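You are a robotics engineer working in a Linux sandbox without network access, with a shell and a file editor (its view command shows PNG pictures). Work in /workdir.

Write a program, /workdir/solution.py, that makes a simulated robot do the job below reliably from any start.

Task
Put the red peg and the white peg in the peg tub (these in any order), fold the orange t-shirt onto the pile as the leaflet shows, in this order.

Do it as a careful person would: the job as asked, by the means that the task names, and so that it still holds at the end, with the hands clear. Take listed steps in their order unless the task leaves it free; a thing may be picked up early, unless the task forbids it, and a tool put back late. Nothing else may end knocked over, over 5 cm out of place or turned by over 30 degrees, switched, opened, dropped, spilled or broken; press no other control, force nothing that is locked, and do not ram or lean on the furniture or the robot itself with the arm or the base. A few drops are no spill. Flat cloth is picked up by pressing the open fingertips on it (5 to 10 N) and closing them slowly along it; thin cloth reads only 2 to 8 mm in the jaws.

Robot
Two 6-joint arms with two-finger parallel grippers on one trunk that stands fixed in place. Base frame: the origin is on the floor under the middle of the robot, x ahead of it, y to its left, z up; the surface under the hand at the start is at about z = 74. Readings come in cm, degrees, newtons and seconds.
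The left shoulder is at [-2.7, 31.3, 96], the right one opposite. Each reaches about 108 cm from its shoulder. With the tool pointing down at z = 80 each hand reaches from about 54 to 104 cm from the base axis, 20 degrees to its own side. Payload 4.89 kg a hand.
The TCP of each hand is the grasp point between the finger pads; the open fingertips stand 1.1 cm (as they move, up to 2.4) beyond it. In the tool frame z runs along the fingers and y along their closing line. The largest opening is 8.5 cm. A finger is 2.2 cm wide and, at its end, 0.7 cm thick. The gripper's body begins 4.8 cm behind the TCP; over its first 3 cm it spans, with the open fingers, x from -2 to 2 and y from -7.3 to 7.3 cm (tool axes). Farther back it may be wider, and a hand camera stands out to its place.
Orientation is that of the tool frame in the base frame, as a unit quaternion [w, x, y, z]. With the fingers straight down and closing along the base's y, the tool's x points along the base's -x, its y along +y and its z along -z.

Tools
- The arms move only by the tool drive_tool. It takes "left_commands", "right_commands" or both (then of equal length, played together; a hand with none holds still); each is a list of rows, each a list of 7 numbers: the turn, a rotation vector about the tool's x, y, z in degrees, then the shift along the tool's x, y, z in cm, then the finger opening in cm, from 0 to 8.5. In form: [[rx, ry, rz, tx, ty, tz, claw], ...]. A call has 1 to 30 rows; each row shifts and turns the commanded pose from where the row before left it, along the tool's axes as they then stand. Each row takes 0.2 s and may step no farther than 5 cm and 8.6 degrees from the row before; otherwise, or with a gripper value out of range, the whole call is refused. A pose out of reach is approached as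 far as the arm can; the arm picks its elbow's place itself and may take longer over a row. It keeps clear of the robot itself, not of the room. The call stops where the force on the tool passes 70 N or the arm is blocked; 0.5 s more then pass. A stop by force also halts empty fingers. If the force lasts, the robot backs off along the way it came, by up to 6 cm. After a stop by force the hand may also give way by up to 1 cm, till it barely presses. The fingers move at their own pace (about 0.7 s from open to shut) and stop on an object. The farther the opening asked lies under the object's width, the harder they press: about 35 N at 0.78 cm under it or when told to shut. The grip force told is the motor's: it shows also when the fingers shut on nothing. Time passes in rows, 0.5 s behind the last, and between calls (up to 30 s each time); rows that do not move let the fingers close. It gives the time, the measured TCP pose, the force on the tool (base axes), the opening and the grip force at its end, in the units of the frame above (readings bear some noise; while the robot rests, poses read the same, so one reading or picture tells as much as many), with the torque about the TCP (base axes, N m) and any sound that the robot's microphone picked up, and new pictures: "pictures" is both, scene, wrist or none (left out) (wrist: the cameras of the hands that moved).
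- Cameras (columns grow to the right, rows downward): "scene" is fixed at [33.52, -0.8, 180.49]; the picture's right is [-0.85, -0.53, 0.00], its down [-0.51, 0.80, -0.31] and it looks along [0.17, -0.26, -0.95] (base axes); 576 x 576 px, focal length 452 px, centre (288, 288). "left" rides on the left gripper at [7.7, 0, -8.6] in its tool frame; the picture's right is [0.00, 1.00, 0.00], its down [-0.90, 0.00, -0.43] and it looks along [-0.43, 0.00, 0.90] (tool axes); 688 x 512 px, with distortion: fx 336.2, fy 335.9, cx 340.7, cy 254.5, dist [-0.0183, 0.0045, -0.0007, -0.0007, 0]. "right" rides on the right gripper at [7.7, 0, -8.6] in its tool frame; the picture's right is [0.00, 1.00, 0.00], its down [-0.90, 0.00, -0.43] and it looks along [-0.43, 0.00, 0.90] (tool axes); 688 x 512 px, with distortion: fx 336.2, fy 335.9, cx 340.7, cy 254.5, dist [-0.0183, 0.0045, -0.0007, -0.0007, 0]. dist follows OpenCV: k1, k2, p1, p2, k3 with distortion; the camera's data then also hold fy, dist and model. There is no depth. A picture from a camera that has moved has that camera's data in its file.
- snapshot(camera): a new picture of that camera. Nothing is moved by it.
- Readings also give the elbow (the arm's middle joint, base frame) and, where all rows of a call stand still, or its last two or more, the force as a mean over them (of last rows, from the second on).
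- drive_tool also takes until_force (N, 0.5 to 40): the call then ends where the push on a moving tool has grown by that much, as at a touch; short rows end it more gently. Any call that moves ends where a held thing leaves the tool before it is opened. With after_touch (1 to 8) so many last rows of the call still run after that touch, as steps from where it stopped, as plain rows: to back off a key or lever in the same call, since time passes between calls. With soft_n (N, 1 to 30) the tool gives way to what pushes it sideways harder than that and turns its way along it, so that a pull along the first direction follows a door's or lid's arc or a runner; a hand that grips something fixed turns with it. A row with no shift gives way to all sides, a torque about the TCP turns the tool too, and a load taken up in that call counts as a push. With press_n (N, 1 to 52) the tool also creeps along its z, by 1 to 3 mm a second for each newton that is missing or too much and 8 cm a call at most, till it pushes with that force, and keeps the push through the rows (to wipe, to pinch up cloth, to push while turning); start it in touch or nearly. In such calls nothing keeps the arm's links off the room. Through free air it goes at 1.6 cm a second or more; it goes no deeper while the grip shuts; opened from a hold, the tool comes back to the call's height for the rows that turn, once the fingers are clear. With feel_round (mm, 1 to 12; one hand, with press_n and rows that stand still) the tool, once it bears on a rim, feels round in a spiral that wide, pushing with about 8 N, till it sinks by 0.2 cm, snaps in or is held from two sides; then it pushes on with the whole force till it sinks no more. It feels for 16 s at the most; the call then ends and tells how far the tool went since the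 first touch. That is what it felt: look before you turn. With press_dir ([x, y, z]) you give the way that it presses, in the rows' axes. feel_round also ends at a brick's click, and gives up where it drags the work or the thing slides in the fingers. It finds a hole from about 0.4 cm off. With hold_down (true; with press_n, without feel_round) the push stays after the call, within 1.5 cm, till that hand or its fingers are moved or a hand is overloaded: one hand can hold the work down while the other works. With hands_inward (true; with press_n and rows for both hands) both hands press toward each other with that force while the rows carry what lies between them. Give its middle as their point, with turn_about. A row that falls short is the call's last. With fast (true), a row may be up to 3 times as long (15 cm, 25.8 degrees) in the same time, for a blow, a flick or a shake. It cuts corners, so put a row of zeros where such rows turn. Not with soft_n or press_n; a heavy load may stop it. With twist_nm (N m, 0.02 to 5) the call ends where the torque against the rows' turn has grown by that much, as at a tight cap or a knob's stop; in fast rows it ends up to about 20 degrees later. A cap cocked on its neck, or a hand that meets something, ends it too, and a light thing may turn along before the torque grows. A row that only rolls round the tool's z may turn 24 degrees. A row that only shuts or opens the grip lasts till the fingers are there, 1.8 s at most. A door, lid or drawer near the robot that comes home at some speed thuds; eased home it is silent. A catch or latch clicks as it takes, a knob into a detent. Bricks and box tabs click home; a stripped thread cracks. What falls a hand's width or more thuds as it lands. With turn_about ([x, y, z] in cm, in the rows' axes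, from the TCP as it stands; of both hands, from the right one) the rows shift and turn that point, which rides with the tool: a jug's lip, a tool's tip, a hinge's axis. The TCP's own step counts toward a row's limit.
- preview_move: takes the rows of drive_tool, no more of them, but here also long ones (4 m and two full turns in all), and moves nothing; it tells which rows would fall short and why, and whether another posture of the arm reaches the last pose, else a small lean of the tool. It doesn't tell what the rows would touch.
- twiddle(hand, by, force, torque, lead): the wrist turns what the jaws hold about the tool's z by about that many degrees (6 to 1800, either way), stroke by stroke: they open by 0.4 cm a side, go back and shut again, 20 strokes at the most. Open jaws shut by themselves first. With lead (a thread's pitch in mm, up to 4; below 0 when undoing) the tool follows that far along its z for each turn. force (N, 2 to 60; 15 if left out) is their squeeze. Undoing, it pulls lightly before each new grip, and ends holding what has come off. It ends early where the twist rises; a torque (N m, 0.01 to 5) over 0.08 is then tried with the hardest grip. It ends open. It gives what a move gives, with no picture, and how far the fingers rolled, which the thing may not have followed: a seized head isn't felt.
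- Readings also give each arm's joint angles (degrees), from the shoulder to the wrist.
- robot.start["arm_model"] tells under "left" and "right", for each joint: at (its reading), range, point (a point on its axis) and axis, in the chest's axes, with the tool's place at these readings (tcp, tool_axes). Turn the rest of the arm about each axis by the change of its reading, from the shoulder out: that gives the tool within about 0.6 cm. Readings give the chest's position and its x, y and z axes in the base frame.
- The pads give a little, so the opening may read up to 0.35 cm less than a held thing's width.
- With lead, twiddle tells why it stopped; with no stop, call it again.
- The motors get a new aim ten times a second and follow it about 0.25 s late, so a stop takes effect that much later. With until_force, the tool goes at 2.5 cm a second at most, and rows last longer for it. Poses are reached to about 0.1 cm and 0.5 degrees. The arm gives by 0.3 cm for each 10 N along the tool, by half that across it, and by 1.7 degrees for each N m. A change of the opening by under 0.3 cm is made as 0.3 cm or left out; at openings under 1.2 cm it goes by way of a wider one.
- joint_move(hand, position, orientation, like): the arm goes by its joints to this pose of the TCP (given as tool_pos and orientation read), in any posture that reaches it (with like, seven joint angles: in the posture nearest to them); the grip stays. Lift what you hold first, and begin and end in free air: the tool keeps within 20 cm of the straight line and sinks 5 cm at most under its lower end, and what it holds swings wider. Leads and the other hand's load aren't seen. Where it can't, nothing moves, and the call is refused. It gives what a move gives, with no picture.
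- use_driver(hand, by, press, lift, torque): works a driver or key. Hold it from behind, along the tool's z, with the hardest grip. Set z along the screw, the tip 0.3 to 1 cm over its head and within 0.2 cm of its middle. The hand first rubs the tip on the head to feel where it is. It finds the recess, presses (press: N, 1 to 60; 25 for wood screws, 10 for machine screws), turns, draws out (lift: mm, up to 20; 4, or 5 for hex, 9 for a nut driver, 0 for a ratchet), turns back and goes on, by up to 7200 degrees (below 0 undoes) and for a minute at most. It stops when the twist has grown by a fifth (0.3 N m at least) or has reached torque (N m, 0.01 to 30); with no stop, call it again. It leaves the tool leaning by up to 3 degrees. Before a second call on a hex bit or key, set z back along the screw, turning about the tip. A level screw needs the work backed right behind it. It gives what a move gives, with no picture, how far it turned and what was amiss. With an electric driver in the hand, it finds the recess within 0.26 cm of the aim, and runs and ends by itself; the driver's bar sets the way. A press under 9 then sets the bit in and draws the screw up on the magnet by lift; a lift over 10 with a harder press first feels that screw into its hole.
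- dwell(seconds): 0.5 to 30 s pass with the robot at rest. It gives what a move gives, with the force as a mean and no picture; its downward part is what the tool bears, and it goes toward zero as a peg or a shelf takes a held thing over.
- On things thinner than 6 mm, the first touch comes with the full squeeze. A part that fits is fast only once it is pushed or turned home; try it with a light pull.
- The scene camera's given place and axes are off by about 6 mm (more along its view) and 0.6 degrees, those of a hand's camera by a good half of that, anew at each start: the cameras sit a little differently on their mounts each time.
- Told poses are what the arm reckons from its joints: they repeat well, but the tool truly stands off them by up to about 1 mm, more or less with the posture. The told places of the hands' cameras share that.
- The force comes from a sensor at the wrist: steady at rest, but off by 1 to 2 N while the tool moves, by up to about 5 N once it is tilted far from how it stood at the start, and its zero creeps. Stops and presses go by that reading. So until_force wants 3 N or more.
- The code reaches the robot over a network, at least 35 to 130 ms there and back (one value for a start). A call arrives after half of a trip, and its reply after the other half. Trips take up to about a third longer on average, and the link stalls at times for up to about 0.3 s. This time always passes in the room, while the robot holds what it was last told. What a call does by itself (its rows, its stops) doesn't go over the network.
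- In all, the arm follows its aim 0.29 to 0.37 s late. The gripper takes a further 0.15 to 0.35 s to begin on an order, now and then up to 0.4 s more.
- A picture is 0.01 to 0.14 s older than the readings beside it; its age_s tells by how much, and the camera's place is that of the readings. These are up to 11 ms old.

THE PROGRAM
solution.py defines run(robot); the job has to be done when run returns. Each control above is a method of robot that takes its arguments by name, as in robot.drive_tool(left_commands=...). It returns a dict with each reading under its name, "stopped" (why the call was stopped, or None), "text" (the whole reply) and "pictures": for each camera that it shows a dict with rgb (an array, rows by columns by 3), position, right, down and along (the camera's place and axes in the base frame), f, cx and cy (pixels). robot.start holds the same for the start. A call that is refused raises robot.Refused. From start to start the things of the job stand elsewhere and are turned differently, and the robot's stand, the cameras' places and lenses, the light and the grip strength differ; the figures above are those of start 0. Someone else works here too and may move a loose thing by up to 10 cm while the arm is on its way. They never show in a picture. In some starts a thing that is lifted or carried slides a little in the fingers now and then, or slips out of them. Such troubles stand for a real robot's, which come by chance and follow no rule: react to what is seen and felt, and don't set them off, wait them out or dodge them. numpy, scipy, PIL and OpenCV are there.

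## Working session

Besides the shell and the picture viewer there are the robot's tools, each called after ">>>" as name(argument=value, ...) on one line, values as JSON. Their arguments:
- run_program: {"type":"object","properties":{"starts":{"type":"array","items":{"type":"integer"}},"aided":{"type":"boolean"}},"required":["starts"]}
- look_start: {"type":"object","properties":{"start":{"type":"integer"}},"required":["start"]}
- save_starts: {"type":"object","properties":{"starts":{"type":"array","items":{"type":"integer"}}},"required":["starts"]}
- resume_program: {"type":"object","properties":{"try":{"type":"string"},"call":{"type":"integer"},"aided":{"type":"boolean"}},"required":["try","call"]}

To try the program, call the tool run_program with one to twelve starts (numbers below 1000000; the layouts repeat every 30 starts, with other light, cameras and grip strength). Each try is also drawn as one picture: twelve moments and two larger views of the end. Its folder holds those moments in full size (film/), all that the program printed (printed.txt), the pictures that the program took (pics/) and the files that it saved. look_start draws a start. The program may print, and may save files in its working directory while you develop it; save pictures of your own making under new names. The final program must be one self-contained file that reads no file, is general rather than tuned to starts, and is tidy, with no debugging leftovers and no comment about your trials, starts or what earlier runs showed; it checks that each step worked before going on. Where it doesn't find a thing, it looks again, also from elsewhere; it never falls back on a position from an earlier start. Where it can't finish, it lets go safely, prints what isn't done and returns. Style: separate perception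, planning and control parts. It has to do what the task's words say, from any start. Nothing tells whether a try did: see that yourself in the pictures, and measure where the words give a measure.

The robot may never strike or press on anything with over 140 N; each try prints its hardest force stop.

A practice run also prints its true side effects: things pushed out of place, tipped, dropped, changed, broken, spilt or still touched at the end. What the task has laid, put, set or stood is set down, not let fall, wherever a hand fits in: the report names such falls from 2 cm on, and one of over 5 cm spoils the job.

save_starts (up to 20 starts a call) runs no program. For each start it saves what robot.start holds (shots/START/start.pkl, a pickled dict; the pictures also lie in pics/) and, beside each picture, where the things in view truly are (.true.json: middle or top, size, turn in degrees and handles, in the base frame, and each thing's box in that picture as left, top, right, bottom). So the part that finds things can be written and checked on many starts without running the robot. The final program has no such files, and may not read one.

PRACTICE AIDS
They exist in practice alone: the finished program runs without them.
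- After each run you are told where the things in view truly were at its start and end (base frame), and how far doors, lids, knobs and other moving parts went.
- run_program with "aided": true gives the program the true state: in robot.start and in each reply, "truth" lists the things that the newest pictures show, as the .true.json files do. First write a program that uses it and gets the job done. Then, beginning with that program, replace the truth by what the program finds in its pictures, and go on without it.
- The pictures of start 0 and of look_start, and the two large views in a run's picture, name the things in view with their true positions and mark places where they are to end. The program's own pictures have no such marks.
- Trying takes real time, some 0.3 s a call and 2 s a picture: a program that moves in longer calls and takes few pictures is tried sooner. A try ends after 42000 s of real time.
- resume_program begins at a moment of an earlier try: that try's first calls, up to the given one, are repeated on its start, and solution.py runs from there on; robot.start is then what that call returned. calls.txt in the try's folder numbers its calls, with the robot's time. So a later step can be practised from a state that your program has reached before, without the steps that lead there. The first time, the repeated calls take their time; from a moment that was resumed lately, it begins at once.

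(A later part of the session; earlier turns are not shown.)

```bash
cd /workdir; ls; wc -l src/*; cat src/10_geometry.py src/20_perception.py
```

```text
__pycache__
dev
old
pics
runs
shots
solution.py
src
start0
  181 src/10_geometry.py
  406 src/20_perception.py
  267 src/30_routes.py
  279 src/35_moves.py
  145 src/40_control.py
  407 src/50_job.py
 1685 total
import re
from collections import namedtuple
from dataclasses import dataclass, replace
from itertools import product

import cv2
import numpy as np
from scipy.ndimage import convolve1d
from scipy.spatial.distance import cdist
from scipy.spatial.transform import Rotation

# Lengths are in cm and angles in degrees. Work is planned in the table's frame:
# a runs inward from its near edge, b to the left, h up from its top.

HANDS = ('left', 'right')
SIDE = {'left': 1, 'right': -1}
TABLE_Z = 74.0
UP = np.array([0., 0., 1.])


class Trouble(Exception):
    """A step could not be planned or did not work."""


# ---------------------------------------------------------------- geometry

def unit(v):
    v = np.asarray(v, float)
    return v / np.linalg.norm(v, axis=-1, keepdims=True)


def heading(v):
    return float(np.degrees(np.arctan2(v[1], v[0])))


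def towards(angle):
    return np.array([np.cos(np.radians(angle)), np.sin(np.radians(angle))])


def wrap(angle, period=360):
    return (angle + period / 2) % period - period / 2


@dataclass
class Frame:
    """A level frame: its origin and the heading of its first axis."""
    origin: np.ndarray
    angle: float

    @property
    def axes(self):
        return np.array([towards(self.angle), towards(self.angle + 90)])

    def local(self, points):
        return (np.asarray(points, float) - self.origin) @ self.axes.T

    def outer(self, points):
        return self.origin + np.asarray(points, float) @ self.axes

    def moved(self, shift):
        return Frame(self.origin + shift, self.angle)

    def direction(self, v):
        """A direction of the robot's base frame in this frame."""
        return np.append(self.axes @ np.asarray(v[:2], float), v[2])

    def place(self, p):
        """A point of the robot's base frame in this frame, with its height over the table."""
        return np.append(self.local(p[:2]), p[2] - TABLE_Z)


@dataclass
class Box:
    """Something that stands on the table: its middle and heading, half its length and width, its height."""
    frame: Frame
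    half: np.ndarray
    height: float

    @property
    def corners(self):
        return self.frame.outer(np.array([[1, 1], [1, -1], [-1, -1], [-1, 1]]) * self.half)

    def distance(self, points):
        return np.linalg.norm(np.maximum(0, np.abs(self.frame.local(points)) - self.half), axis=-1)


# ---------------------------------------------------------------- arm model
# A spot is [a, b, h, yaw, lean_a, lean_b]: where the fingertips are, the heading of the
# tool's -x (its camera is behind) and the way and angle by which the fingers lean.

FINGER_TIP = 2.4
FINGER_HALF_WIDTH = 1.1
HAND_CAMERA = np.array([7.7, 0., -8.6])
UPPER_ARM, FOREARM, WRIST_SIDE, WRIST_LINK, TOOL_LENGTH = 42.5, 39.2, 13.4, 10.0, 24.2
LONGEST, SHORTEST, MOST_ROLL, MOST_RISE = 80.8, 20.0, 163.0, 120.0
EASY_SPAN, FAST_SPAN = 78.0, 73.0
TRUNK_FRONT, TRUNK_TOP = 18.0, 11.0
# Spheres that cover the gripper: centre in tool axes, and radius.
TOOL_SPHERES = np.array([[0, 0, -26, 4.6], [0, 0, -20, 4.3], [0, 0, -15, 4.3], [0, 0, -10.5, 4.2],
                         [7.3, 0, -10, 2.9], [0, 4.4, -6, 2.2], [0, -4.4, -6, 2.2], [0, 0, -6, 2.2],
                         [0, 0, -2, 2.0], [0, 0, 1, 2.0]])
UPPER_SPHERES, FINGER_SPHERES = 13, 2


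def tool_poses(spots):
    """TCP positions and orientations of spots."""
    spots = np.atleast_2d(spots)
    yaw = np.radians(spots[:, 3])
    c, s, o = np.cos(yaw), np.sin(yaw), np.zeros(len(spots))
    down = np.array([[-c, -s, o], [-s, c, o], [o, o, o - 1]]).transpose(2, 0, 1)
    lean = Rotation.from_rotvec(np.stack([spots[:, 5], -spots[:, 4], o], 1), degrees=True)
    turn = lean.as_matrix() @ down
    clear = FINGER_HALF_WIDTH * np.abs(turn[:, 2, :1])
    return spots[:, :3] - FINGER_TIP * turn[:, :, 2] + clear * UP, turn


def spot_of(position, turn, yaw_near):
    """The spot of a TCP pose, with the yaw that is nearest to yaw_near."""
    along = turn[:, 2]
    level = np.hypot(*along[:2])
    lean = along[:2] / max(level, 1e-9) * np.degrees(np.arctan2(level, -along[2]))
    upright = Rotation.from_rotvec([-lean[1], lean[0], 0], degrees=True).as_matrix() @ turn
    yaw = yaw_near + wrap(heading(-upright[:, 0]) - yaw_near)
    tip = position + FINGER_TIP * along - FINGER_HALF_WIDTH * abs(turn[2, 0]) * UP
    return np.array([*tip, yaw, *lean])


class Arm:
    """Reach and bulk of one arm, in the given frame."""

    def __init__(self, hand, frame):
        self.side = SIDE[hand]
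        self.frame = frame
        self.base = frame.place([6.0, 42.0 * self.side, 96.0])
        self.ahead = -frame.angle

    def bearing(self, point):
        return self.ahead + wrap(heading(np.asarray(point[:2]) - self.base[:2]) - self.ahead)

    def distance(self, point):
        return float(np.linalg.norm(np.asarray(point[:2]) - self.base[:2]))

    def rest(self, outward):
        bearing = self.ahead + outward * self.side
        return np.array([*(self.base[:2] + 52 * towards(bearing)), 38, bearing, 0, 0])

    def posture(self, spots, easy=EASY_SPAN):
        """For each spot: how hard it is on the arm (inf if out of reach), and spheres over the arm."""
        spots = np.atleast_2d(spots)
        tcp, turn = tool_poses(spots)
        wrist3 = tcp - TOOL_LENGTH * turn[:, :, 2]
        out = wrist3 - self.base
        radius = np.hypot(out[:, 0], out[:, 1])
        swing = np.arctan2(out[:, 1], out[:, 0]) + self.side * np.arcsin(np.minimum(1, WRIST_SIDE / radius))
        forward = np.stack([np.cos(swing), np.sin(swing), 0 * swing], 1)
        left = np.cross(UP, forward)
        wrist2 = wrist3 - WRIST_LINK * unit(np.cross(turn[:, :, 2], left))
        wrist1 = wrist2 + self.side * WRIST_SIDE * left
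        span = np.linalg.norm(wrist1 - self.base, axis=1)
        rise = np.arctan2(wrist1[:, 2] - self.base[2], ((wrist1 - self.base) * forward).sum(1)) + np.arccos(
            np.clip((UPPER_ARM ** 2 + span ** 2 - FOREARM ** 2) / (2 * UPPER_ARM * span), -1, 1))
        elbow = self.base + UPPER_ARM * (forward * np.cos(rise)[:, None] + UP * np.sin(rise)[:, None])
        link = (wrist3 - wrist2) / WRIST_LINK
        roll = np.degrees(np.arctan2((turn[:, :, 0] * np.cross(turn[:, :, 2], link)).sum(1),
                                     -(turn[:, :, 0] * link).sum(1)))
        wound = spots[:, 3] - self.ahead - wrap(np.degrees(swing) - self.ahead)
        fine = ((span < LONGEST) & (span > SHORTEST) & (radius > 22) & (rise < np.radians(MOST_RISE))
                & (np.abs(roll) < MOST_ROLL) & (np.abs(wound) < 215) & ((np.abs(wound) < 120) | (wound * roll > 0)))
        strain = (np.maximum(0, span - easy) / 1.5) ** 2 + (np.maximum(0, 28 - np.minimum(span, radius)) / 5) ** 2

        inner = -self.side * 13.8 * left
        links = [(self.base + inner, self.base + 0 * inner, 2, 10.5), (self.base + inner, elbow + inner, 4, 7.5),
                 (elbow, wrist1, 7, 4.4), (wrist1, wrist2, 3, 4.6), (wrist2, (wrist2 + wrist3) / 2, 2, 4.6)]
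        centres = [p + (q - p) * t for p, q, count, _ in links for t in np.linspace(0, 1, count)]
        centres += [tcp + turn @ sphere[:3] for sphere in TOOL_SPHERES]
        centres = np.stack(centres, 1)
        radii = np.array([size for _, _, count, size in links for _ in range(count)] + list(TOOL_SPHERES[:, 3]))
        off_trunk = np.hypot(np.maximum(0, self.frame.outer(centres[:, :, :2])[:, :, 0] - TRUNK_FRONT),
                             np.maximum(0, centres[:, :, 2] - TRUNK_TOP))
        fine &= (off_trunk > radii)[:, UPPER_SPHERES:].all(1)
        return np.where(fine, strain, np.inf), centres, radii


# ---------------------------------------------------------------- perception: maps and masks

PIXEL = 0.2
FINGER_ROW = 298
# Ranges of hue, and the least saturation and brightness.
Colour = namedtuple('Colour', 'low high saturation brightness')
ORANGE, YELLOW = Colour(10, 43, 0.40, 0.12), Colour(39, 70, 0.42, 0.2)
BLUE, RED = Colour(204, 232, 0.30, 0.08), Colour(-22, 9, 0.42, 0.15)


def disc(radius):
    size = 2 * int(round(radius / PIXEL)) + 1
    return cv2.getStructuringElement(cv2.MORPH_ELLIPSE, (size, size))


def morph(mask, how, radius):
    return cv2.morphologyEx(mask.astype(np.uint8), how, disc(radius)) > 0


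def filled(mask):
    outlines = cv2.findContours(mask.astype(np.uint8), cv2.RETR_EXTERNAL, cv2.CHAIN_APPROX_NONE)[0]
    return cv2.drawContours(np.zeros(mask.shape, np.uint8), outlines, -1, 1, -1) > 0


def area(mask):
    return np.count_nonzero(mask) * PIXEL ** 2


def hull(points):
    return cv2.convexHull(np.float32(points))[:, 0].astype(float)


class TopView:
    """A picture redrawn as a map of the level plane at some height over the table."""

    def __init__(self, picture, centre, half, height):
        steps = np.arange(half, -half, -PIXEL)
        self.grid = np.stack(np.meshgrid(centre[0] + steps, centre[1] + steps, indexing='ij'), -1)
        rays = np.dstack([self.grid, np.full(self.grid.shape[:2], height)]) - picture['position']
        depth = np.maximum(rays @ picture['along'], 1e-3)
        x, y = rays @ picture['right'] / depth, rays @ picture['down'] / depth
        k1, k2, p1, p2, k3 = picture.get('dist', (0,) * 5)
        r2 = np.minimum(x * x + y * y, 4)
        gain = 1 + r2 * (k1 + r2 * (k2 + r2 * k3))
        column = picture['cx'] + picture['f'] * (x * gain + 2 * p1 * x * y + p2 * (r2 + 2 * x * x))
        row = picture['cy'] + picture.get('fy', picture['f']) * (y * gain + p1 * (r2 + 2 * y * y) + 2 * p2 * x * y)
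        rows, columns = picture['rgb'].shape[:2]
        self.seen = ((r2 < 4) & (column >= 0) & (column <= columns - 1) & (row >= 0)
                     & (row <= (FINGER_ROW if picture['on_hand'] else rows - 1)))
        rgb = cv2.remap(picture['rgb'], np.float32(column), np.float32(row), cv2.INTER_LINEAR,
                        borderMode=cv2.BORDER_REPLICATE)
        self.rgb = cv2.GaussianBlur(np.float32(rgb) / 255, (0, 0), 0.7)
        self.hue, self.saturation, self.brightness = cv2.split(cv2.cvtColor(self.rgb, cv2.COLOR_RGB2HSV))

    def shows(self, colour):
        return (self.seen & ((self.hue - colour.low) % 360 < colour.high - colour.low)
                & (self.saturation > colour.saturation) & (self.brightness > colour.brightness))

    def shirt_colour(self):
        """The shirt's orange in this picture: the brighter that is, the nearer it comes to the tub's yellow."""
        mask = self.patch(ORANGE, 120)
        hue = 0 if mask is None else np.median(self.hue[mask & self.shows(ORANGE)])
        return ORANGE._replace(high=max(36, hue + 8))

    def white_marks(self):
        """From 0 to 1: how much paler each point is than what lies round it."""
        pale = np.uint8(255 * self.rgb.min(-1))
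        ground = cv2.medianBlur(pale, len(disc(3.2)))
        return np.clip((np.float32(pale) - ground) / (0.2 * np.percentile(pale[self.seen], 98) + 1), 0, 1)

    def patch(self, colour, least):
        """The mask of a patch of a colour with its holes filled: a large one near the middle of the map.
        None if there is none of at least so many square cm."""
        mask = filled(morph(morph(self.shows(colour), cv2.MORPH_CLOSE, 0.4), cv2.MORPH_OPEN, 0.4))
        _, labels, stats, middles = cv2.connectedComponentsWithStats(mask.astype(np.uint8))
        areas = stats[1:, cv2.CC_STAT_AREA] * PIXEL ** 2
        off = np.linalg.norm(middles[1:] - len(mask) / 2, axis=1) / len(mask)
        merit = np.where(areas >= least, np.minimum(areas, 4 * least) / (1 + (4 * off) ** 2), 0)
        return labels == 1 + merit.argmax() if merit.any() else None

    def whole(self, mask):
        """Whether a thing lies all within what the picture shows."""
        unseen = ~self.seen
        unseen[[0, -1]] = unseen[:, [0, -1]] = True
        return not (morph(mask, cv2.MORPH_DILATE, 0.4) & unseen).any()

    def match(self, evidence, outline, angles, reach):
        """The frame, within reach of the map's middle, in which an outline best holds the evidence
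        and has none round about it; and how well it does so, from 0 to 1."""
        size = int((np.linalg.norm(outline, axis=1).max() + 1.2) / PIXEL)
        seen = np.float32(self.seen)
        evidence = np.float32(evidence) * seen
        allowed = np.linalg.norm(self.grid - self.grid.mean((0, 1)), axis=-1) < reach
        best = (None, -1.0)
        for angle in angles:
            corners = (size - Frame(0, angle).outer(outline) / PIXEL)[:, ::-1]
            inside = cv2.fillPoly(np.zeros((2 * size + 1,) * 2, np.uint8), [np.int32(corners * 16)], 1, shift=4)
            round_about = morph(inside, cv2.MORPH_DILATE, 1.0) & ~morph(inside, cv2.MORPH_DILATE, 0.2)
            means = []
            for zone in np.float32([inside, round_about]):
                total, shown = (cv2.filter2D(image, -1, zone / zone.sum(), borderType=cv2.BORDER_CONSTANT)[allowed]
                                for image in (evidence, seen))
                means.append(total / np.maximum(shown, max(0.1, 0.6 * shown.max())))
            score = means[0] - means[1]
            if score.max() > best[1]:
                best = (Frame(self.grid[allowed][score.argmax()], float(angle)), float(score.max()))
        return best


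# ---------------------------------------------------------------- perception: the things

PILE_HEIGHT, TUB_HEIGHT, TUB_FLOOR, PEG_HEIGHT = 4.2, 5.0, 0.4, 1.6
PEG_OUTLINE = np.array([(4.2, 0.3), (3.2, 0.65), (0, 0.75), (-4.2, 1.0), (-4.2, 0.65), (-0.8, 0.2), (-0.8, -0.2),
                        (-4.2, -0.65), (-4.2, -1.0), (0, -0.75), (3.2, -0.65), (4.2, -0.3)])


def find_layout(picture):
    """From the scene camera: the middles of the pile and of the heap, and a frame on the table's edge."""
    view = TopView(picture, (50, -10), 75, 3.0)
    masks = [view.patch(colour, 120) for colour in (BLUE, view.shirt_colour())]
    if any(mask is None for mask in masks):
        return None
    pile, heap = (view.grid[mask].mean(0) for mask in masks)
    frame = table_frame(picture, pile, round(heading(heap - pile)) - 90, 25, (9, 24))
    return frame and (pile, heap, frame)


def table_frame(picture, pile, angle, spread, distances):
    """A frame on the table's near edge, at one of some distances in front of the pile:
    the sharpest straight step from the grey floor or the dark front to the top."""
    view = TopView(picture, Frame(pile, angle).outer([0, 15]), 48, 0.0)
    red, green, blue = cv2.split(view.rgb)
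    greenness = (green - (red + blue) / 2) / (red + green + blue + 0.05)
    bare = view.seen & (np.abs(Frame(pile, angle).local(view.grid) - [15, 20]) < [16, 12]).all(-1)
    if not bare.any():
        return None
    likeness = np.clip(np.minimum(1 + (greenness - np.median(greenness[bare])) / 0.025,
                                  (green / np.median(green[bare]) - 0.5) / 0.25), 0, 1)
    likeness[~view.seen] = np.nan
    inward = np.arange(-distances[1] - 1, 1 - distances[0], PIXEL)
    band = np.stack(np.meshgrid(inward, np.arange(-18, 50, 0.5), indexing='ij'), -1)
    best = (0.35, None)
    for trial in angle + np.arange(-spread, spread + 0.1, 0.5):
        cells = np.float32(view.grid[0, 0] - Frame(pile, trial).outer(band)) / PIXEL
        strip = cv2.remap(likeness, cells[..., 1], cells[..., 0], cv2.INTER_NEAREST, borderValue=np.nan)
        steps = convolve1d(strip, np.repeat([1, -1], 5) / 5, axis=0, mode='constant', cval=np.nan)
        score = np.nansum(steps, 1) / np.maximum(np.isfinite(steps).sum(1), 50)
        if score.max() > best[0]:
            best = (score.max(), Frame(Frame(pile, trial).outer([inward[score.argmax()] + PIXEL / 2, 10]), trial))
    return best[1]


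def upright_box(points, angle, height):
    """The box round some points whose sides follow their outline, headed within 45 degrees of angle."""
    outline = hull(points)
    edges = np.roll(outline, -1, 0) - outline
    lengths, headings = np.linalg.norm(edges, axis=1), np.array([heading(edge) for edge in edges])
    angle += wrap(cv2.minAreaRect(np.float32(points))[2] - angle, 90)
    for _ in range(3):
        off = wrap(headings - angle, 90)
        angle += np.average(off, weights=lengths * (np.abs(off) < 8) + 1e-6)
    low, high = np.percentile(Frame(0, angle).local(points), [0.1, 99.9], axis=0)
    return Box(Frame(Frame(0, angle).outer((low + high) / 2), angle), (high - low) / 2 + PIXEL / 2, height)


def find_box(picture, near, colour, least, height):
    view = TopView(picture, near, 28, height)
    mask = view.patch(colour, least)
    return upright_box(view.grid[mask], 0.0, height) if mask is not None and view.whole(mask) else None


def find_pile(picture, near):
    """The pile's box, with its rounded edges, which lie in shade."""
    pile = find_box(picture, near, BLUE, 150, PILE_HEIGHT)
    return pile and replace(pile, half=pile.half + [0.8, 0.55])


def find_tub(picture, near):
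    """The tub's box, headed along its length."""
    tub = find_box(picture, near, YELLOW, 80, TUB_HEIGHT)
    if tub and tub.half[1] > tub.half[0]:
        return Box(Frame(tub.frame.origin, tub.frame.angle + 90), tub.half[::-1], tub.height)
    return tub


def tub_shift(picture, tub):
    """How far the tub stands from where it was, by a picture that shows a part of it."""
    view = TopView(picture, tub.frame.origin, 22, tub.height)
    mask = view.patch(YELLOW, 25)
    if mask is None:
        return None
    frame, score = view.match(mask, tub.frame.local(tub.corners), tub.frame.angle + np.arange(-45, 46, 5), 12)
    return frame.origin - tub.frame.origin if score > 0.6 else None


def find_peg(picture, colour, near, reach, floor, angles=range(0, 360, 8)):
    """The frame of a peg that lies on a level floor, within reach of a point."""
    view = TopView(picture, near, reach + 6, floor + 0.8 * PEG_HEIGHT)
    if not view.seen.any():
        return None
    evidence = view.shows(RED) if colour == 'red' else view.white_marks() * (view.saturation < 0.4)
    frame, _ = view.match(evidence, PEG_OUTLINE, angles, reach)
    frame, score = view.match(evidence, PEG_OUTLINE, frame.angle + np.arange(-6, 7, 2), reach)
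    return frame if score > 0.45 else None


def peg_in_tub(picture, colour, tub):
    view = TopView(picture, tub.frame.origin, 12, TUB_FLOOR + PEG_HEIGHT)
    white = view.seen & (view.saturation < 0.38) & (view.brightness > 0.25)
    inside = morph(filled(morph(view.shows(YELLOW), cv2.MORPH_CLOSE, 1.4)), cv2.MORPH_ERODE, 0.6)
    return area((view.shows(RED) if colour == 'red' else white) & inside) > 3.5


# ---------------------------------------------------------------- perception: the shirt

def find_shirt(picture, near, height):
    """The points that the shirt covers, if it is all in view."""
    view = TopView(picture, near, 38, height)
    mask = view.patch(view.shirt_colour(), 150)
    return view.grid[mask] if mask is not None and view.whole(mask) else None


def shows_print(view, mask):
    pale = morph(mask, cv2.MORPH_ERODE, 1.6) & (view.saturation < 0.3)
    return area(morph(pale, cv2.MORPH_OPEN, 0.6)) > 15


def find_print(picture, near):
    """Whether the print shows on the spread shirt; None if the shirt doesn't."""
    view = TopView(picture, near, 38, 0.4)
    mask = view.patch(view.shirt_colour(), 150)
    return None if mask is None else shows_print(view, mask)


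def find_packet(picture, near, height):
    """The points that the folded shirt covers, and whether its print shows."""
    view = TopView(picture, near, 38, height)
    mask = view.patch(view.shirt_colour(), 150)
    if mask is None or not view.whole(mask):
        return None
    mask = cv2.fillConvexPoly(np.zeros(mask.shape, np.uint8), cv2.convexHull(cv2.findNonZero(np.uint8(mask))), 1) > 0
    return view.grid[mask], shows_print(view, mask)


def common(points, others):
    return points[np.isin(points @ [1, 1j], others @ [1, 1j])]


def extreme(points, direction):
    """The middle of the few points that lie farthest in a direction."""
    along = points @ unit(direction)
    return points[along > along.max() - 0.25].mean(0)


def extents(points, axis, stations):
    """The least and the greatest other coordinate of the points at each station along an axis."""
    rows = [points[np.abs(points[:, axis] - station) < 0.3, 1 - axis] for station in stations]
    return np.array([(row.min(), row.max()) if len(row) else (np.nan, np.nan) for row in rows]).T


def straight_line(x, y):
    """The slope and offset of the line that most of the points follow."""
    x, y = x[np.isfinite(y)], y[np.isfinite(y)]
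    if len(x) < 8:
        raise Trouble('the shirt has no straight side')
    line = np.polyfit(x, y, 1)
    for scale in (1.0, 0.5, 0.3, 0.3):
        line = np.polyfit(x, y, 1, w=1 / (1 + ((y - np.polyval(line, x)) / scale) ** 2))
    return line


def is_heap(points):
    return np.ptp(points[:, 1]) < 35 and len(points) * PIXEL ** 2 < 1000


def sleeve_ends(points):
    """The two ends of a heap's longest diameter, the left one first."""
    outline = hull(points)
    gaps = cdist(outline, outline)
    return sorted(outline[list(np.unravel_index(gaps.argmax(), gaps.shape))], key=lambda p: -p[1])


class Outline:
    """The shirt seen from above, in a frame that runs from the middle of its near end along its middle line.
    Its sides are straight for so far from that end. With a guide, only one side is: the one that follows
    this line (slope, offset) in the frame."""

    def __init__(self, points, angle, straight, guide=None):
        self.frame = Frame(points.mean(0), angle)
        for _ in range(4):
            local = self.frame.local(points)
            near = np.percentile(local[:, 0], 2) - 0.5
            stations = np.arange(near + 3, min(near + straight, local[:, 0].max() - 4), 0.5)
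            right, left = extents(local, 0, stations)
            if guide is None:
                middle = (left + right) / 2
            else:
                middle = (left if guide[1] > 0 else right) - np.polyval(guide, stations - near)
            slope, offset = straight_line(stations, middle)
            self.frame = Frame(self.frame.outer([near, offset + slope * near]),
                               self.frame.angle + np.degrees(np.arctan(slope)))
        self.width = float(np.nanmedian(left - right))
        near_end = extents(self.frame.local(points), 1, np.arange(-7, 7.1, 0.5))[0]
        self.frame.origin = self.frame.outer([np.nanmedian(near_end), 0])
        self.points = self.frame.local(points)
        self.length = float(self.points[:, 0].max())

    @property
    def middle(self):
        return Frame(self.frame.outer([self.length / 2, 0]), self.frame.angle)

    def head_for_neck(self):
        """Turns the frame towards the neck, which lies between the middle line and the middle of the collar's tips."""
        stations = np.arange(-9, 9.1, 0.25)
        far = np.nan_to_num(extents(self.points, 1, stations)[1], nan=self.length - 4)
        middles, halves = np.meshgrid(np.arange(-2.5, 2.6, 0.1), np.arange(3.9, 4.9, 0.3))
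        peaks = 0
        for side in (1, -1):
            inside, tip, outside = (np.interp(middles + side * (halves + step), stations, far) for step in (-2, 0, 1.6))
            peaks = peaks + tip - (inside + np.maximum(outside, tip - 1.6)) / 2
        neck = 0.55 * np.average(middles, weights=np.exp(6 * (peaks - peaks.max()))) - 0.2
        turn = heading([self.length, neck])
        self.frame, self.points = Frame(self.frame.origin, self.frame.angle + turn), Frame(0, turn).local(self.points)
        return self

    def corner(self, side):
        """A corner of the near end: where its line meets that of the side."""
        edge = side * np.nanmedian(self.edge(side, np.arange(1.5, 4.6, 0.5)))
        return np.array([np.nanmedian(extents(self.points, 1, edge - side * np.arange(1, 3.1, 0.5))[0]), edge])

    def edge(self, side, stations):
        """How far a side lies from the middle line at some distances from the near end."""
        return side * extents(self.points, 0, stations)[int(side > 0)]

    def side_line(self, side):
        stations = np.arange(3, 22.5, 0.5)
        return straight_line(stations, side * self.edge(side, stations))

    def collar_tips(self, side):
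        """Two points of the far end, so far to the left and to the right of the collar's middle."""
        across = self.points[:, 1]
        tips = [extreme(self.points[np.abs(across - station) < 2.2], (1, 0)) for station in (side, -side)]
        middle = np.clip((tips[0][1] + tips[1][1]) / 2, -1.2, 1.2)
        return np.array([[tips[0][0], middle + side], [tips[1][0], middle - side]])

    def lies_open(self, slack):
        """Whether the body is spread with both shoulders out and its sides straight, whatever the sleeves do."""
        shoulders = extents(self.points, 1, np.array([-0.3, -0.2, 0.2, 0.3]) * self.width)[1]
        sides = extents(self.points, 0, np.arange(2, 0.6 * self.width))
        return bool(self.length > 1.3 * self.width - slack and shoulders.min() > 1.22 * self.width - 2 * slack
                    and np.abs(np.abs(sides) - self.width / 2).max() < 1.3 + slack)


def left_behind(picture, sweep, floor):
    """How many square cm of the shirt lie where a finger has swept. The frame is at the pinch and heads outward."""
    view = TopView(dict(picture, on_hand=False), sweep.origin, 9, floor + 0.1)
    swept = (np.abs(sweep.local(view.grid) - [4.8, 0]) < [2.4, 3.0]).all(-1)
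    return area(morph(view.shows(ORANGE), cv2.MORPH_OPEN, 0.2) & swept)


def side_edges(view, mask, frame, stations):
    """Where the cloth ends to the right and to the left of a frame's first axis, about some stations along it;
    nan where that is hidden or out of the picture."""
    local = frame.local(view.grid)
    bare = view.seen & ~mask & (view.brightness > 0.25 * np.median(view.brightness[mask]))
    found = ([], [])
    for station in stations:
        row = np.abs(local[..., 0] - station) < 0.75 * PIXEL
        cloth, beside = local[row & mask, 1], local[row & bare, 1]
        for side, edges in zip((-1, 1), found) if len(cloth) > 20 else ():
            edge = (side * cloth).max()
            if np.count_nonzero(np.abs(side * beside - edge - 0.6) < 0.6) > 3:
                edges.append(side * edge)
    return np.array([np.median(edges) if len(edges) > 2 else np.nan for edges in found])


def close_view(picture, centre, height):
    """A map from a hand that holds the shirt, and the shirt's mask in it; None if it shows too little of the shirt."""
    view = TopView(dict(picture, on_hand=False), centre, 20, height)
    mask = morph(morph(view.shows(view.shirt_colour()), cv2.MORPH_CLOSE, 0.4), cv2.MORPH_OPEN, 0.4)
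    return (view, mask) if area(mask) > 40 else None


def strip_width(picture, line):
    """How wide the shirt is about the origin of a frame that runs along it; nan if the picture doesn't show that."""
    found = close_view(picture, line.origin, 0.9)
    return np.ptp(side_edges(*found, line, np.arange(-6, 6.1, 0.5))) if found else np.nan


def collar_shift(pictures, collar):
    """How far the collar end of the shirt lies from a frame on its tips, by pictures taken while the hem is held up.
    None if they don't show it."""
    views = [TopView(dict(picture, on_hand=False), collar.outer([-4, 0]), 20, 0.6) for picture in pictures]
    shown = [view.shows(view.shirt_colour()) for view in views]
    local = collar.local(views[0].grid)
    mask = morph(np.any(shown, 0), cv2.MORPH_OPEN, 0.4) & (np.abs(local + [3, 0]) < [9, 17]).all(-1)
    if area(mask) < 80:
        return None
    points = local[mask]
    right, left = extents(points, 0, points[:, 0].max() - np.arange(5, 8.1, 0.5))
    middle = np.nanmedian(left + right) / 2
    tips = [points[side * (points[:, 1] - middle) > 2, 0].max(initial=-np.inf) for side in (1, -1)]
    shift = np.array([np.mean(tips), middle])
    return shift @ collar.axes if abs(tips[0] - tips[1]) < 3.5 and np.abs(shift).max() < 5 else None
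```

```bash
cd /workdir; cat src/35_moves.py
```

```text
# ---------------------------------------------------------------- planning: the moves of the job
# Each function yields the ways to do one step. A hold on cloth leaves the point under its inner finger
# between the fingertips, so that is the point which a fold takes to its mirror image.

PEG_CARRY = 7.5
SLEEVE_SPAN, HEM_SPAN = 40.3, 28.0
# The hands' way in a swing, from their farthest place, with heights: a short one, and one with a backswing.
SHORT_SWING = [(-26, 46), (-13, 41), (0, 37), (0, 47), (0, 36), (0, 22), (-3, 10)]
LONG_SWING = [(0, 44), (-12, 41), (-24, 41), (-24, 48), (-12, 41), (0, 36), (0, 45), (0, 33), (0, 19), (-3, 9)]
LEAST_FLAP = 4.0
# Half the distance between the hands that carry the folded shirt, and how far inside its open end they hold it.
CARRY_SIDE, CARRY_INSET = 6.1, 5.6
PACKET_HEIGHT = 1.3
# The folded shirt: a frame in its middle that heads for its open end, the left and the right tip of its collar
# as seen from the middle of the fold, the height of what it lies on, and whether its print is up.
Packet = namedtuple('Packet', 'frame length tips floor face_up')


def finger_room(hold, points):
    """How near some points come to the open fingertips of a hold."""
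    local = np.abs(Frame(hold.point, hold.closing).local(points))
    return float(np.max(np.abs(local - [hold.opening / 2 + 0.45, 0]) - [0.45, FINGER_HALF_WIDTH], axis=1).min())


def peg_moves(peg, floor, others, tub, slot):
    """Takes a peg, with the fingers clear of the other pegs, to one side of the tub (slot: 1 or -1) and lowers it."""
    outline = np.linspace(PEG_OUTLINE, np.roll(PEG_OUTLINE, 1, 0), 8).reshape(-1, 2)
    place = tub.frame.outer([0, 1.5 * slot])
    for station, opening in product((0, 1, -1, 2), (4.2, 3.2)):
        hold = Hold(peg.outer([station, 0]), floor + 0.25, peg.angle + 90, opening, slack=0, hover=7)
        room = min([0.7] + [finger_room(hold, other.outer(outline)) for other in others])
        for hand, skew, tilt in product(HANDS, (0, 25, -25), (0, 14)):
            turn = wrap(tub.frame.angle + skew - peg.angle, 180)
            goal = place + station * towards(peg.angle + turn)
            keys = [Key(point, height, by, wish=(tilt, 0), mode='level', steady=steady) for point, height, by, steady in
                    ((hold.point, PEG_CARRY, 0, 25), (goal, PEG_CARRY, turn, 25), (goal, 1.2, turn, 30))]
            yield Move({hand: hold}, {'carry': {hand: keys[:2]}, 'lower': {hand: keys[2:]}},
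                       Place(Frame(place, 0), 5, TUB_FLOOR),
                       (abs(skew) + tilt) / 4 + 4 * abs(station) + 5 * (4.2 - opening) + 50 * (0.7 - room))


def abreast(line, span, path, turn, **how):
    """Keys for both hands, a span apart across a frame's first axis; path: places along it, with heights."""
    return {hand: [Key(line.outer([along, SIDE[hand] * span / 2]), height, turn, **how) for along, height in path]
            for hand in HANDS}


def shifted(leg, shifts):
    """A planned leg with each hand's spots moved level by that hand's shift."""
    return {hand: spots + [*shifts[hand], 0, 0, 0, 0] for hand, spots in leg.items()}


def inner_point(hold):
    return hold.point - hold.opening / 2 * towards(hold.closing)


def clear_of(things, hold):
    """The hold, moved inward till its outer finger keeps off the things."""
    way = towards(hold.closing)
    for back in np.arange(0, 4, 0.25):
        if all(thing.distance(hold.point + (hold.opening / 2 + 0.7 - back) * way) > 2 for thing in things):
            break
    return replace(hold, point=hold.point - back * way)


def sleeve_holds(points):
    ends = sleeve_ends(points)
    across = heading(ends[0] - ends[1])
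    grips = [end + 2.7 * unit(points[np.linalg.norm(points - end, axis=1) < 4].mean(0) - end) for end in ends]
    return {hand: Hold(grip, 1.0, across + 90, 4.0, slack=90, hover=13) for hand, grip in zip(HANDS, grips)}, across


def sleeve_moves(points, middle):
    """Lifts the heap by the sleeves that stick out of it, spreads them and lays it with the hem nearest."""
    holds, across = sleeve_holds(points)
    turn = wrap(90 - across)
    for end, aside in ((24, 0), (20, 0), (20, 2), (17, 2)):
        line = Frame(np.array([0, middle - aside]), 0)
        lay = abreast(line, SLEEVE_SPAN, [(4, 36), (5.5, 29), (0.75 * end + 1.5, 14.5)], turn)
        for hand, keys in abreast(line, SLEEVE_SPAN - 2 * aside, [(end, 1.5)], turn).items():
            lay[hand] += keys
        legs = {'rise': {hand: [Key(hold.point + 2 * SIDE[hand] * towards(across), 14)] for hand, hold in holds.items()},
                'lift': abreast(line, 30, [(end - 14, 38)], turn),
                'spread': abreast(line, SLEEVE_SPAN, [(end - 14, 38)], turn, steady=30), 'lay': lay}
        yield Move(holds, legs, Place(line.moved([end - 6, 0]), 26, 0.8), 24 - end + 2 * aside)


def fetch_moves(points, middle):
    """Drags the heap by one sleeve to where both hands reach it well."""
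    holds, _ = sleeve_holds(points)
    goal = np.array([13, middle - 3])
    for hand in HANDS:
        hold = holds['right']
        keys = [Key(hold.point, 5), Key(hold.point + goal - points.mean(0), 5),
                Key(hold.point + goal - points.mean(0), 1.5)]
        yield Move({hand: hold}, {'lay': {hand: keys}}, Place(Frame(goal, 0), 20, 0.8))


def hem_moves(points, middle, hem):
    """Lifts the shirt by the corners of its hem, swings it out and draws it back flat, with the hem at a = hem."""
    corners = [extreme(points, (-1, 0.7 * SIDE[hand])) for hand in HANDS]
    edge = Frame(0, heading(corners[0] - corners[1]) - 90)
    holds = {hand: Hold(np.maximum(corner + edge.outer([0.9, -1.4 * SIDE[hand]]), [1.8, -np.inf]), 0.7,
                        edge.angle + 180, 2.2, least=0.17) for hand, corner in zip(HANDS, corners)}
    line, turn = Frame(np.array([0, middle]), 0), -wrap(edge.angle)
    for far, path, penalty in ((25, SHORT_SWING, 0), (23, SHORT_SWING, 5), (20, LONG_SWING, 8), (18, LONG_SWING, 18),
                               (16, LONG_SWING, 40)):
        ahead = line.moved([far, 0])
        legs = {'rise': {hand: [Key(hold.point + edge.outer([5, 0]), 14)] for hand, hold in holds.items()},
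                'lift': abreast(line, HEM_SPAN, [(12, 44)], turn), 'back': abreast(ahead, HEM_SPAN, path[:1], turn),
                'swing': abreast(ahead, HEM_SPAN, path[1:], turn, steady=100, fast=True),
                'lay': abreast(line, HEM_SPAN, [((far - 3 + hem) / 2, 5), (hem + 1, 1.2)], turn)}
        yield Move(holds, legs, Place(line.moved([hem + 20, 0]), 28, 0.4), penalty)


def flap_keys(crease, start, goal, high, end, pull=0.0, stretch=0.0):
    """Keys that take a held point over a crease, given as a frame on it that heads the way of the fold.
    With a pull, the cloth is first dragged so far the other way, and the crease with it; the flap stretches by so much."""
    start, goal = start - [pull, 0], goal - [pull, 0]
    lean = -25 * towards(crease.angle)
    keys = []
    if pull:
        keys += [Key(crease.outer(start + [pull + 1.5, 0]), 5, wish=-lean / 3, steady=2),
                 Key(crease.outer(start + [0.69 * high - 1 - stretch, 0]), 1.25 * high, steady=2)]
    for angle in np.radians([50, 90, 130, 180][bool(pull):]):
        part = (1 - np.cos(angle)) / 2
        keys.append(Key(crease.outer(start + part * (goal - start)), 0.8 + part * (end - 0.8) + high * np.sin(angle),
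                        0, part, -lean * np.cos(angle), steady=2))
    return keys


def wiped(keys, way, lower=0.0):
    """For each hand, the key at which the opened fingers have stroked the end of the cloth flat."""
    ends = {hand: keys[hand][-1] for hand in keys}
    return {hand: [replace(end, point=end.point + way, height=end.height - lower, steady=30)] for hand, end in ends.items()}


def flap_places(shirt, side, half_width):
    """Where a flap that still lies out can be taken: lists of places at the sleeve and at the hem, the best first."""
    tip = extreme(shirt.points[shirt.points[:, 0] > 20], (0, side))[0]
    hem = np.clip(extreme(shirt.points, (-1, 0.7 * side))[0], 0, 4) + 2.2
    stations = {'sleeve': [tip - back for back in (0, 3, 6, 10) if tip - back > 18], 'hem': [hem]}
    places = {part: [np.array([along, side * edge]) for along, edge in zip(alongs, shirt.edge(side, alongs))
                     if edge > half_width + LEAST_FLAP] for part, alongs in stations.items()}
    return {part: group for part, group in places.items() if group}


def overshoot(part, side, alone, drawn):
    """How far past its mirror image a held point is taken, across the crease and along it. A flap that has dragged
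    the shirt has stretched; a sleeve that goes alone heads for the collar, so that the side seam takes the hem along."""
    if alone:
        return np.array([-0.2, 2.5 * side * (part == 'sleeve')])
    return np.array([(1.0 if part == 'sleeve' and side < 0 else -0.4) + 1.3 * drawn, 0])


def side_moves(shirt, side, half_width, body, things, pull, alone=True):
    """Folds one side and its sleeve in; body is half the width of the flat shirt. A hand alone does one part."""
    groups = flap_places(shirt, side, half_width)
    crease = Frame(shirt.frame.outer([0, side * half_width]), shirt.frame.angle - 90 * side)
    choices = [(list(groups), 0)]
    if len(groups) > 1 and alone:
        choices += [(['sleeve'], 60), (['hem'], 200)]
    for (parts, penalty), order in product(choices, (HANDS, HANDS[::-1])):
        drawn = pull if len(parts) > 1 else 0
        for places in product(*(enumerate(groups[part]) for part in parts)):
            holds, keys = {}, {}
            for hand, part, (_, place) in zip(order, parts, places):
                hold = Hold(shirt.frame.outer(place - [0, 0.8 * side]), 0.7, crease.angle + 180, 3.4, tilt=5)
                holds[hand] = clear_of(things, hold)
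                start = crease.local(inner_point(holds[hand]))
                flat = start if part == 'sleeve' else crease.local(shirt.frame.outer([2.2, side * (body - 2.5)]))
                goal = flat * [-1, 1] + overshoot(part, side, len(parts) == 1, drawn > 0)
                keys[hand] = flap_keys(crease, start, goal, max(6 if drawn else 2.5, -0.62 * start[0]),
                                       2.0 if part == 'sleeve' else 1.6, drawn, 3.7 if part == 'sleeve' else 1.8)
            yield Move(holds, {'lay': keys, 'wipe': wiped(keys, 3 * towards(crease.angle))},
                       Place(shirt.middle.moved(-drawn * towards(crease.angle)), 27, 0.5),
                       penalty + 12 * sum(rank for rank, _ in places), mark=crease)


def hem_hold(shirt, side):
    """A hold at a corner of the folded hem. The outer finger stands on the table, if there is room for it."""
    corner, closing = shirt.frame.outer(shirt.corner(side) - [0, 2.0 * side]), shirt.frame.angle + 180
    if corner[0] < 1.6:
        return Hold(np.maximum(corner + [0.8, 0], [0.3, -np.inf]), 1.0, closing, 3.4, 30, 5, True, least=0.2)
    return Hold(np.maximum(corner + [1.1, 0], [2.8, -np.inf]), 1.0, closing, 3.8, 30, 13, True, force=9, least=0.2)


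def hem_up_moves(shirt, goal):
    """Folds the hem up to just short of the collar and draws the fold to a = goal.
    A fold that sags over the table's edge takes up some more of the length."""
    length = shirt.length / 2 + 1.9
    crease = Frame(shirt.frame.outer([shirt.length - length, 0]), shirt.frame.angle)
    wanted, way = max(0.0, crease.origin[0] - goal), towards(crease.angle)
    holds = {hand: hem_hold(shirt, SIDE[hand]) for hand in HANDS}
    starts = {hand: crease.local(inner_point(hold)) for hand, hold in holds.items()}
    for pull in (wanted, 0.85 * wanted, 0.7 * wanted, 0):
        sag = 0.35 * max(0.0, pull - crease.origin[0])
        keys = {hand: flap_keys(crease, start, start * [-1, 1] + [sag - 0.1, 0], 9 + 0.35 * min(pull, 18), 2.0, pull)
                for hand, start in starts.items()}
        yield Move(holds, {'hoist': {hand: keys[hand][:-2] for hand in HANDS},
                           'lay': {hand: keys[hand][-2:] for hand in HANDS}, 'wipe': wiped(keys, 3.5 * way, 0.5)},
                   Place(crease.moved((length / 2 - pull) * way), 18, 1.2), 2 * (wanted - pull),
                   mark=crease.moved((length - pull) * way))


def carry_keys(start, end, hang, floors, station, twist, flip):
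    """Keys for a hand that holds so far from the fold, at a station across it; start and end are frames on the fold."""
    def key(frame, along, across, height, lean, turn, flipped):
        return Key(frame.outer([along, across]), height, turn, flip * flipped, -lean * towards(frame.angle), steady=6)

    top, over, count = max(*floors, 1.0) + hang + 3, start.outer([0.45 * hang, 0]), int(abs(twist) / 20) + 1
    keys = [key(start, along, station, height, lean, 0, flipped) for along, height, lean, flipped in
            ((hang, floors[0] + 3, 10, 0), (0.6 * hang, floors[0] + 0.8 * hang, 0, 0.3), (0.45 * hang, top, 0, 0.5))]
    for part in np.arange(1, count + 1) / count:
        middle = Frame(over + part * (end.origin - over), start.angle + part * twist)
        keys.append(key(middle, 0, station, top, 0, part * twist, 0.5))
    return keys + [key(end, along, -station if flip else station, floors[1] + height, lean, twist, flipped)
                   for along, height, lean, flipped in
                   ((0.3, hang + 0.3, 0, 0.5), (3.7, hang - 1.7, 0, 0.5), (0.55 * hang, 0.62 * hang, 8, 0.6),
                    (0.85 * hang, 0.3 * hang + 0.7, 15, 0.8), (hang, 1.7, 20, 1))]


def carry_moves(packet, goal):
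    """Lifts the folded shirt by its open end, turns it as it hangs and lays it as the goal lies:
    onward, or else back over its fold, which turns it over."""
    flip, hang = packet.face_up != goal.face_up, packet.tips[:, 0].min() - CARRY_INSET
    start = Frame(packet.frame.outer([-packet.length / 2, 0]), packet.frame.angle)
    end = Frame(goal.frame.outer([-packet.length / 2 + (-0.4 if flip else 1.0), 0]), goal.frame.angle)
    least = wrap(end.angle - start.angle + 180 * flip)
    twists = [least] + [least - 360 * np.sign(least)] * int(abs(least) > 140)
    styles = ((16, 0, 0), (12, 0, 15), (12, 30, 30), (8, 30, 50)) if packet.floor == 0 else ((6, 0, 0), (6, 30, 20))
    for (tilt, slack, penalty), tips, twist in product(styles, (packet.tips, packet.tips[::-1]), twists):
        holds, keys = {}, {}
        for hand, (tip, station) in zip(HANDS, tips):
            opening = min(8.4, tip + 1.1 - hang)
            height = packet.floor + 0.3 + (opening / 2 + 0.7) * np.sin(np.radians(tilt))
            holds[hand] = Hold(start.outer([hang + opening / 2, station]), height, start.angle, opening, slack, tilt, True,
                               force=12, least=0.3, sweeps=True)
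            keys[hand] = carry_keys(start, end, hang, (packet.floor, goal.floor), station, twist, flip)
        yield Move(holds, {'carry': {hand: keys[hand][:-5] for hand in HANDS},
                           'lay': {hand: keys[hand][-5:] for hand in HANDS},
                           'wipe': wiped(keys, 6.5 * towards(end.angle), -0.3)},
                   Place(goal.frame, 18, goal.floor + PACKET_HEIGHT), penalty, release=4.6)


def halfway_places(packet, arms, things):
    """Frames on the table for the folded shirt, turned about a quarter to either side, the easiest to reach first."""
    half = np.array([packet.length / 2, 10])
    rim = np.array([(x, y) for x in (-1, 0, 1, 1.45) for y in (-1, 0, 1)]) * half
    found = []
    for angle in arms['left'].ahead + np.array([75, 90, 105, -75, -90, -105]):
        options = []
        for middle in product(np.arange(12., 31, 2), np.arange(10., 41, 2)):
            frame = Frame(np.array(middle), angle)
            points = frame.outer(rim)
            if points[:, 0].min() > 2 and all(thing.distance(points).min() > 3 for thing in things):
                reach = np.array([arm.distance(point) for arm in arms.values() for point in points[[0, 2, 6, 8]]])
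                effort = np.sum(np.maximum(0, reach - 80) ** 2) + np.sum(np.maximum(0, 52 - reach) ** 2)
                options.append((effort + 0.05 * np.sum((frame.origin - packet.frame.origin) ** 2), frame))
        found += sorted(options, key=lambda option: option[0])[:1]
    return [frame for _, frame in sorted(found, key=lambda option: option[0])]


def edge_misfit(packet, pile):
    """How far an edge of the packet lies off that of the pile at most."""
    points = pile.frame.local(packet.frame.outer(packet.points))
    return float(np.abs([points.min(0) + pile.half, points.max(0) - pile.half]).max())


def faults(packet, pile):
    """In what the packet on the pile isn't neat."""
    points = pile.frame.local(packet.frame.outer(packet.points))
    low, high = points.min(0), points.max(0)
    checks = {'its size is not that of the pile': np.abs(high - low - 2 * pile.half).max() > 2.5,
              'its edges are off those of the pile': edge_misfit(packet, pile) > 2.5,
              'it is not square': len(points) * PIXEL ** 2 < 0.8 * np.prod(high - low)}
    return [fault for fault, found in checks.items() if found]
```

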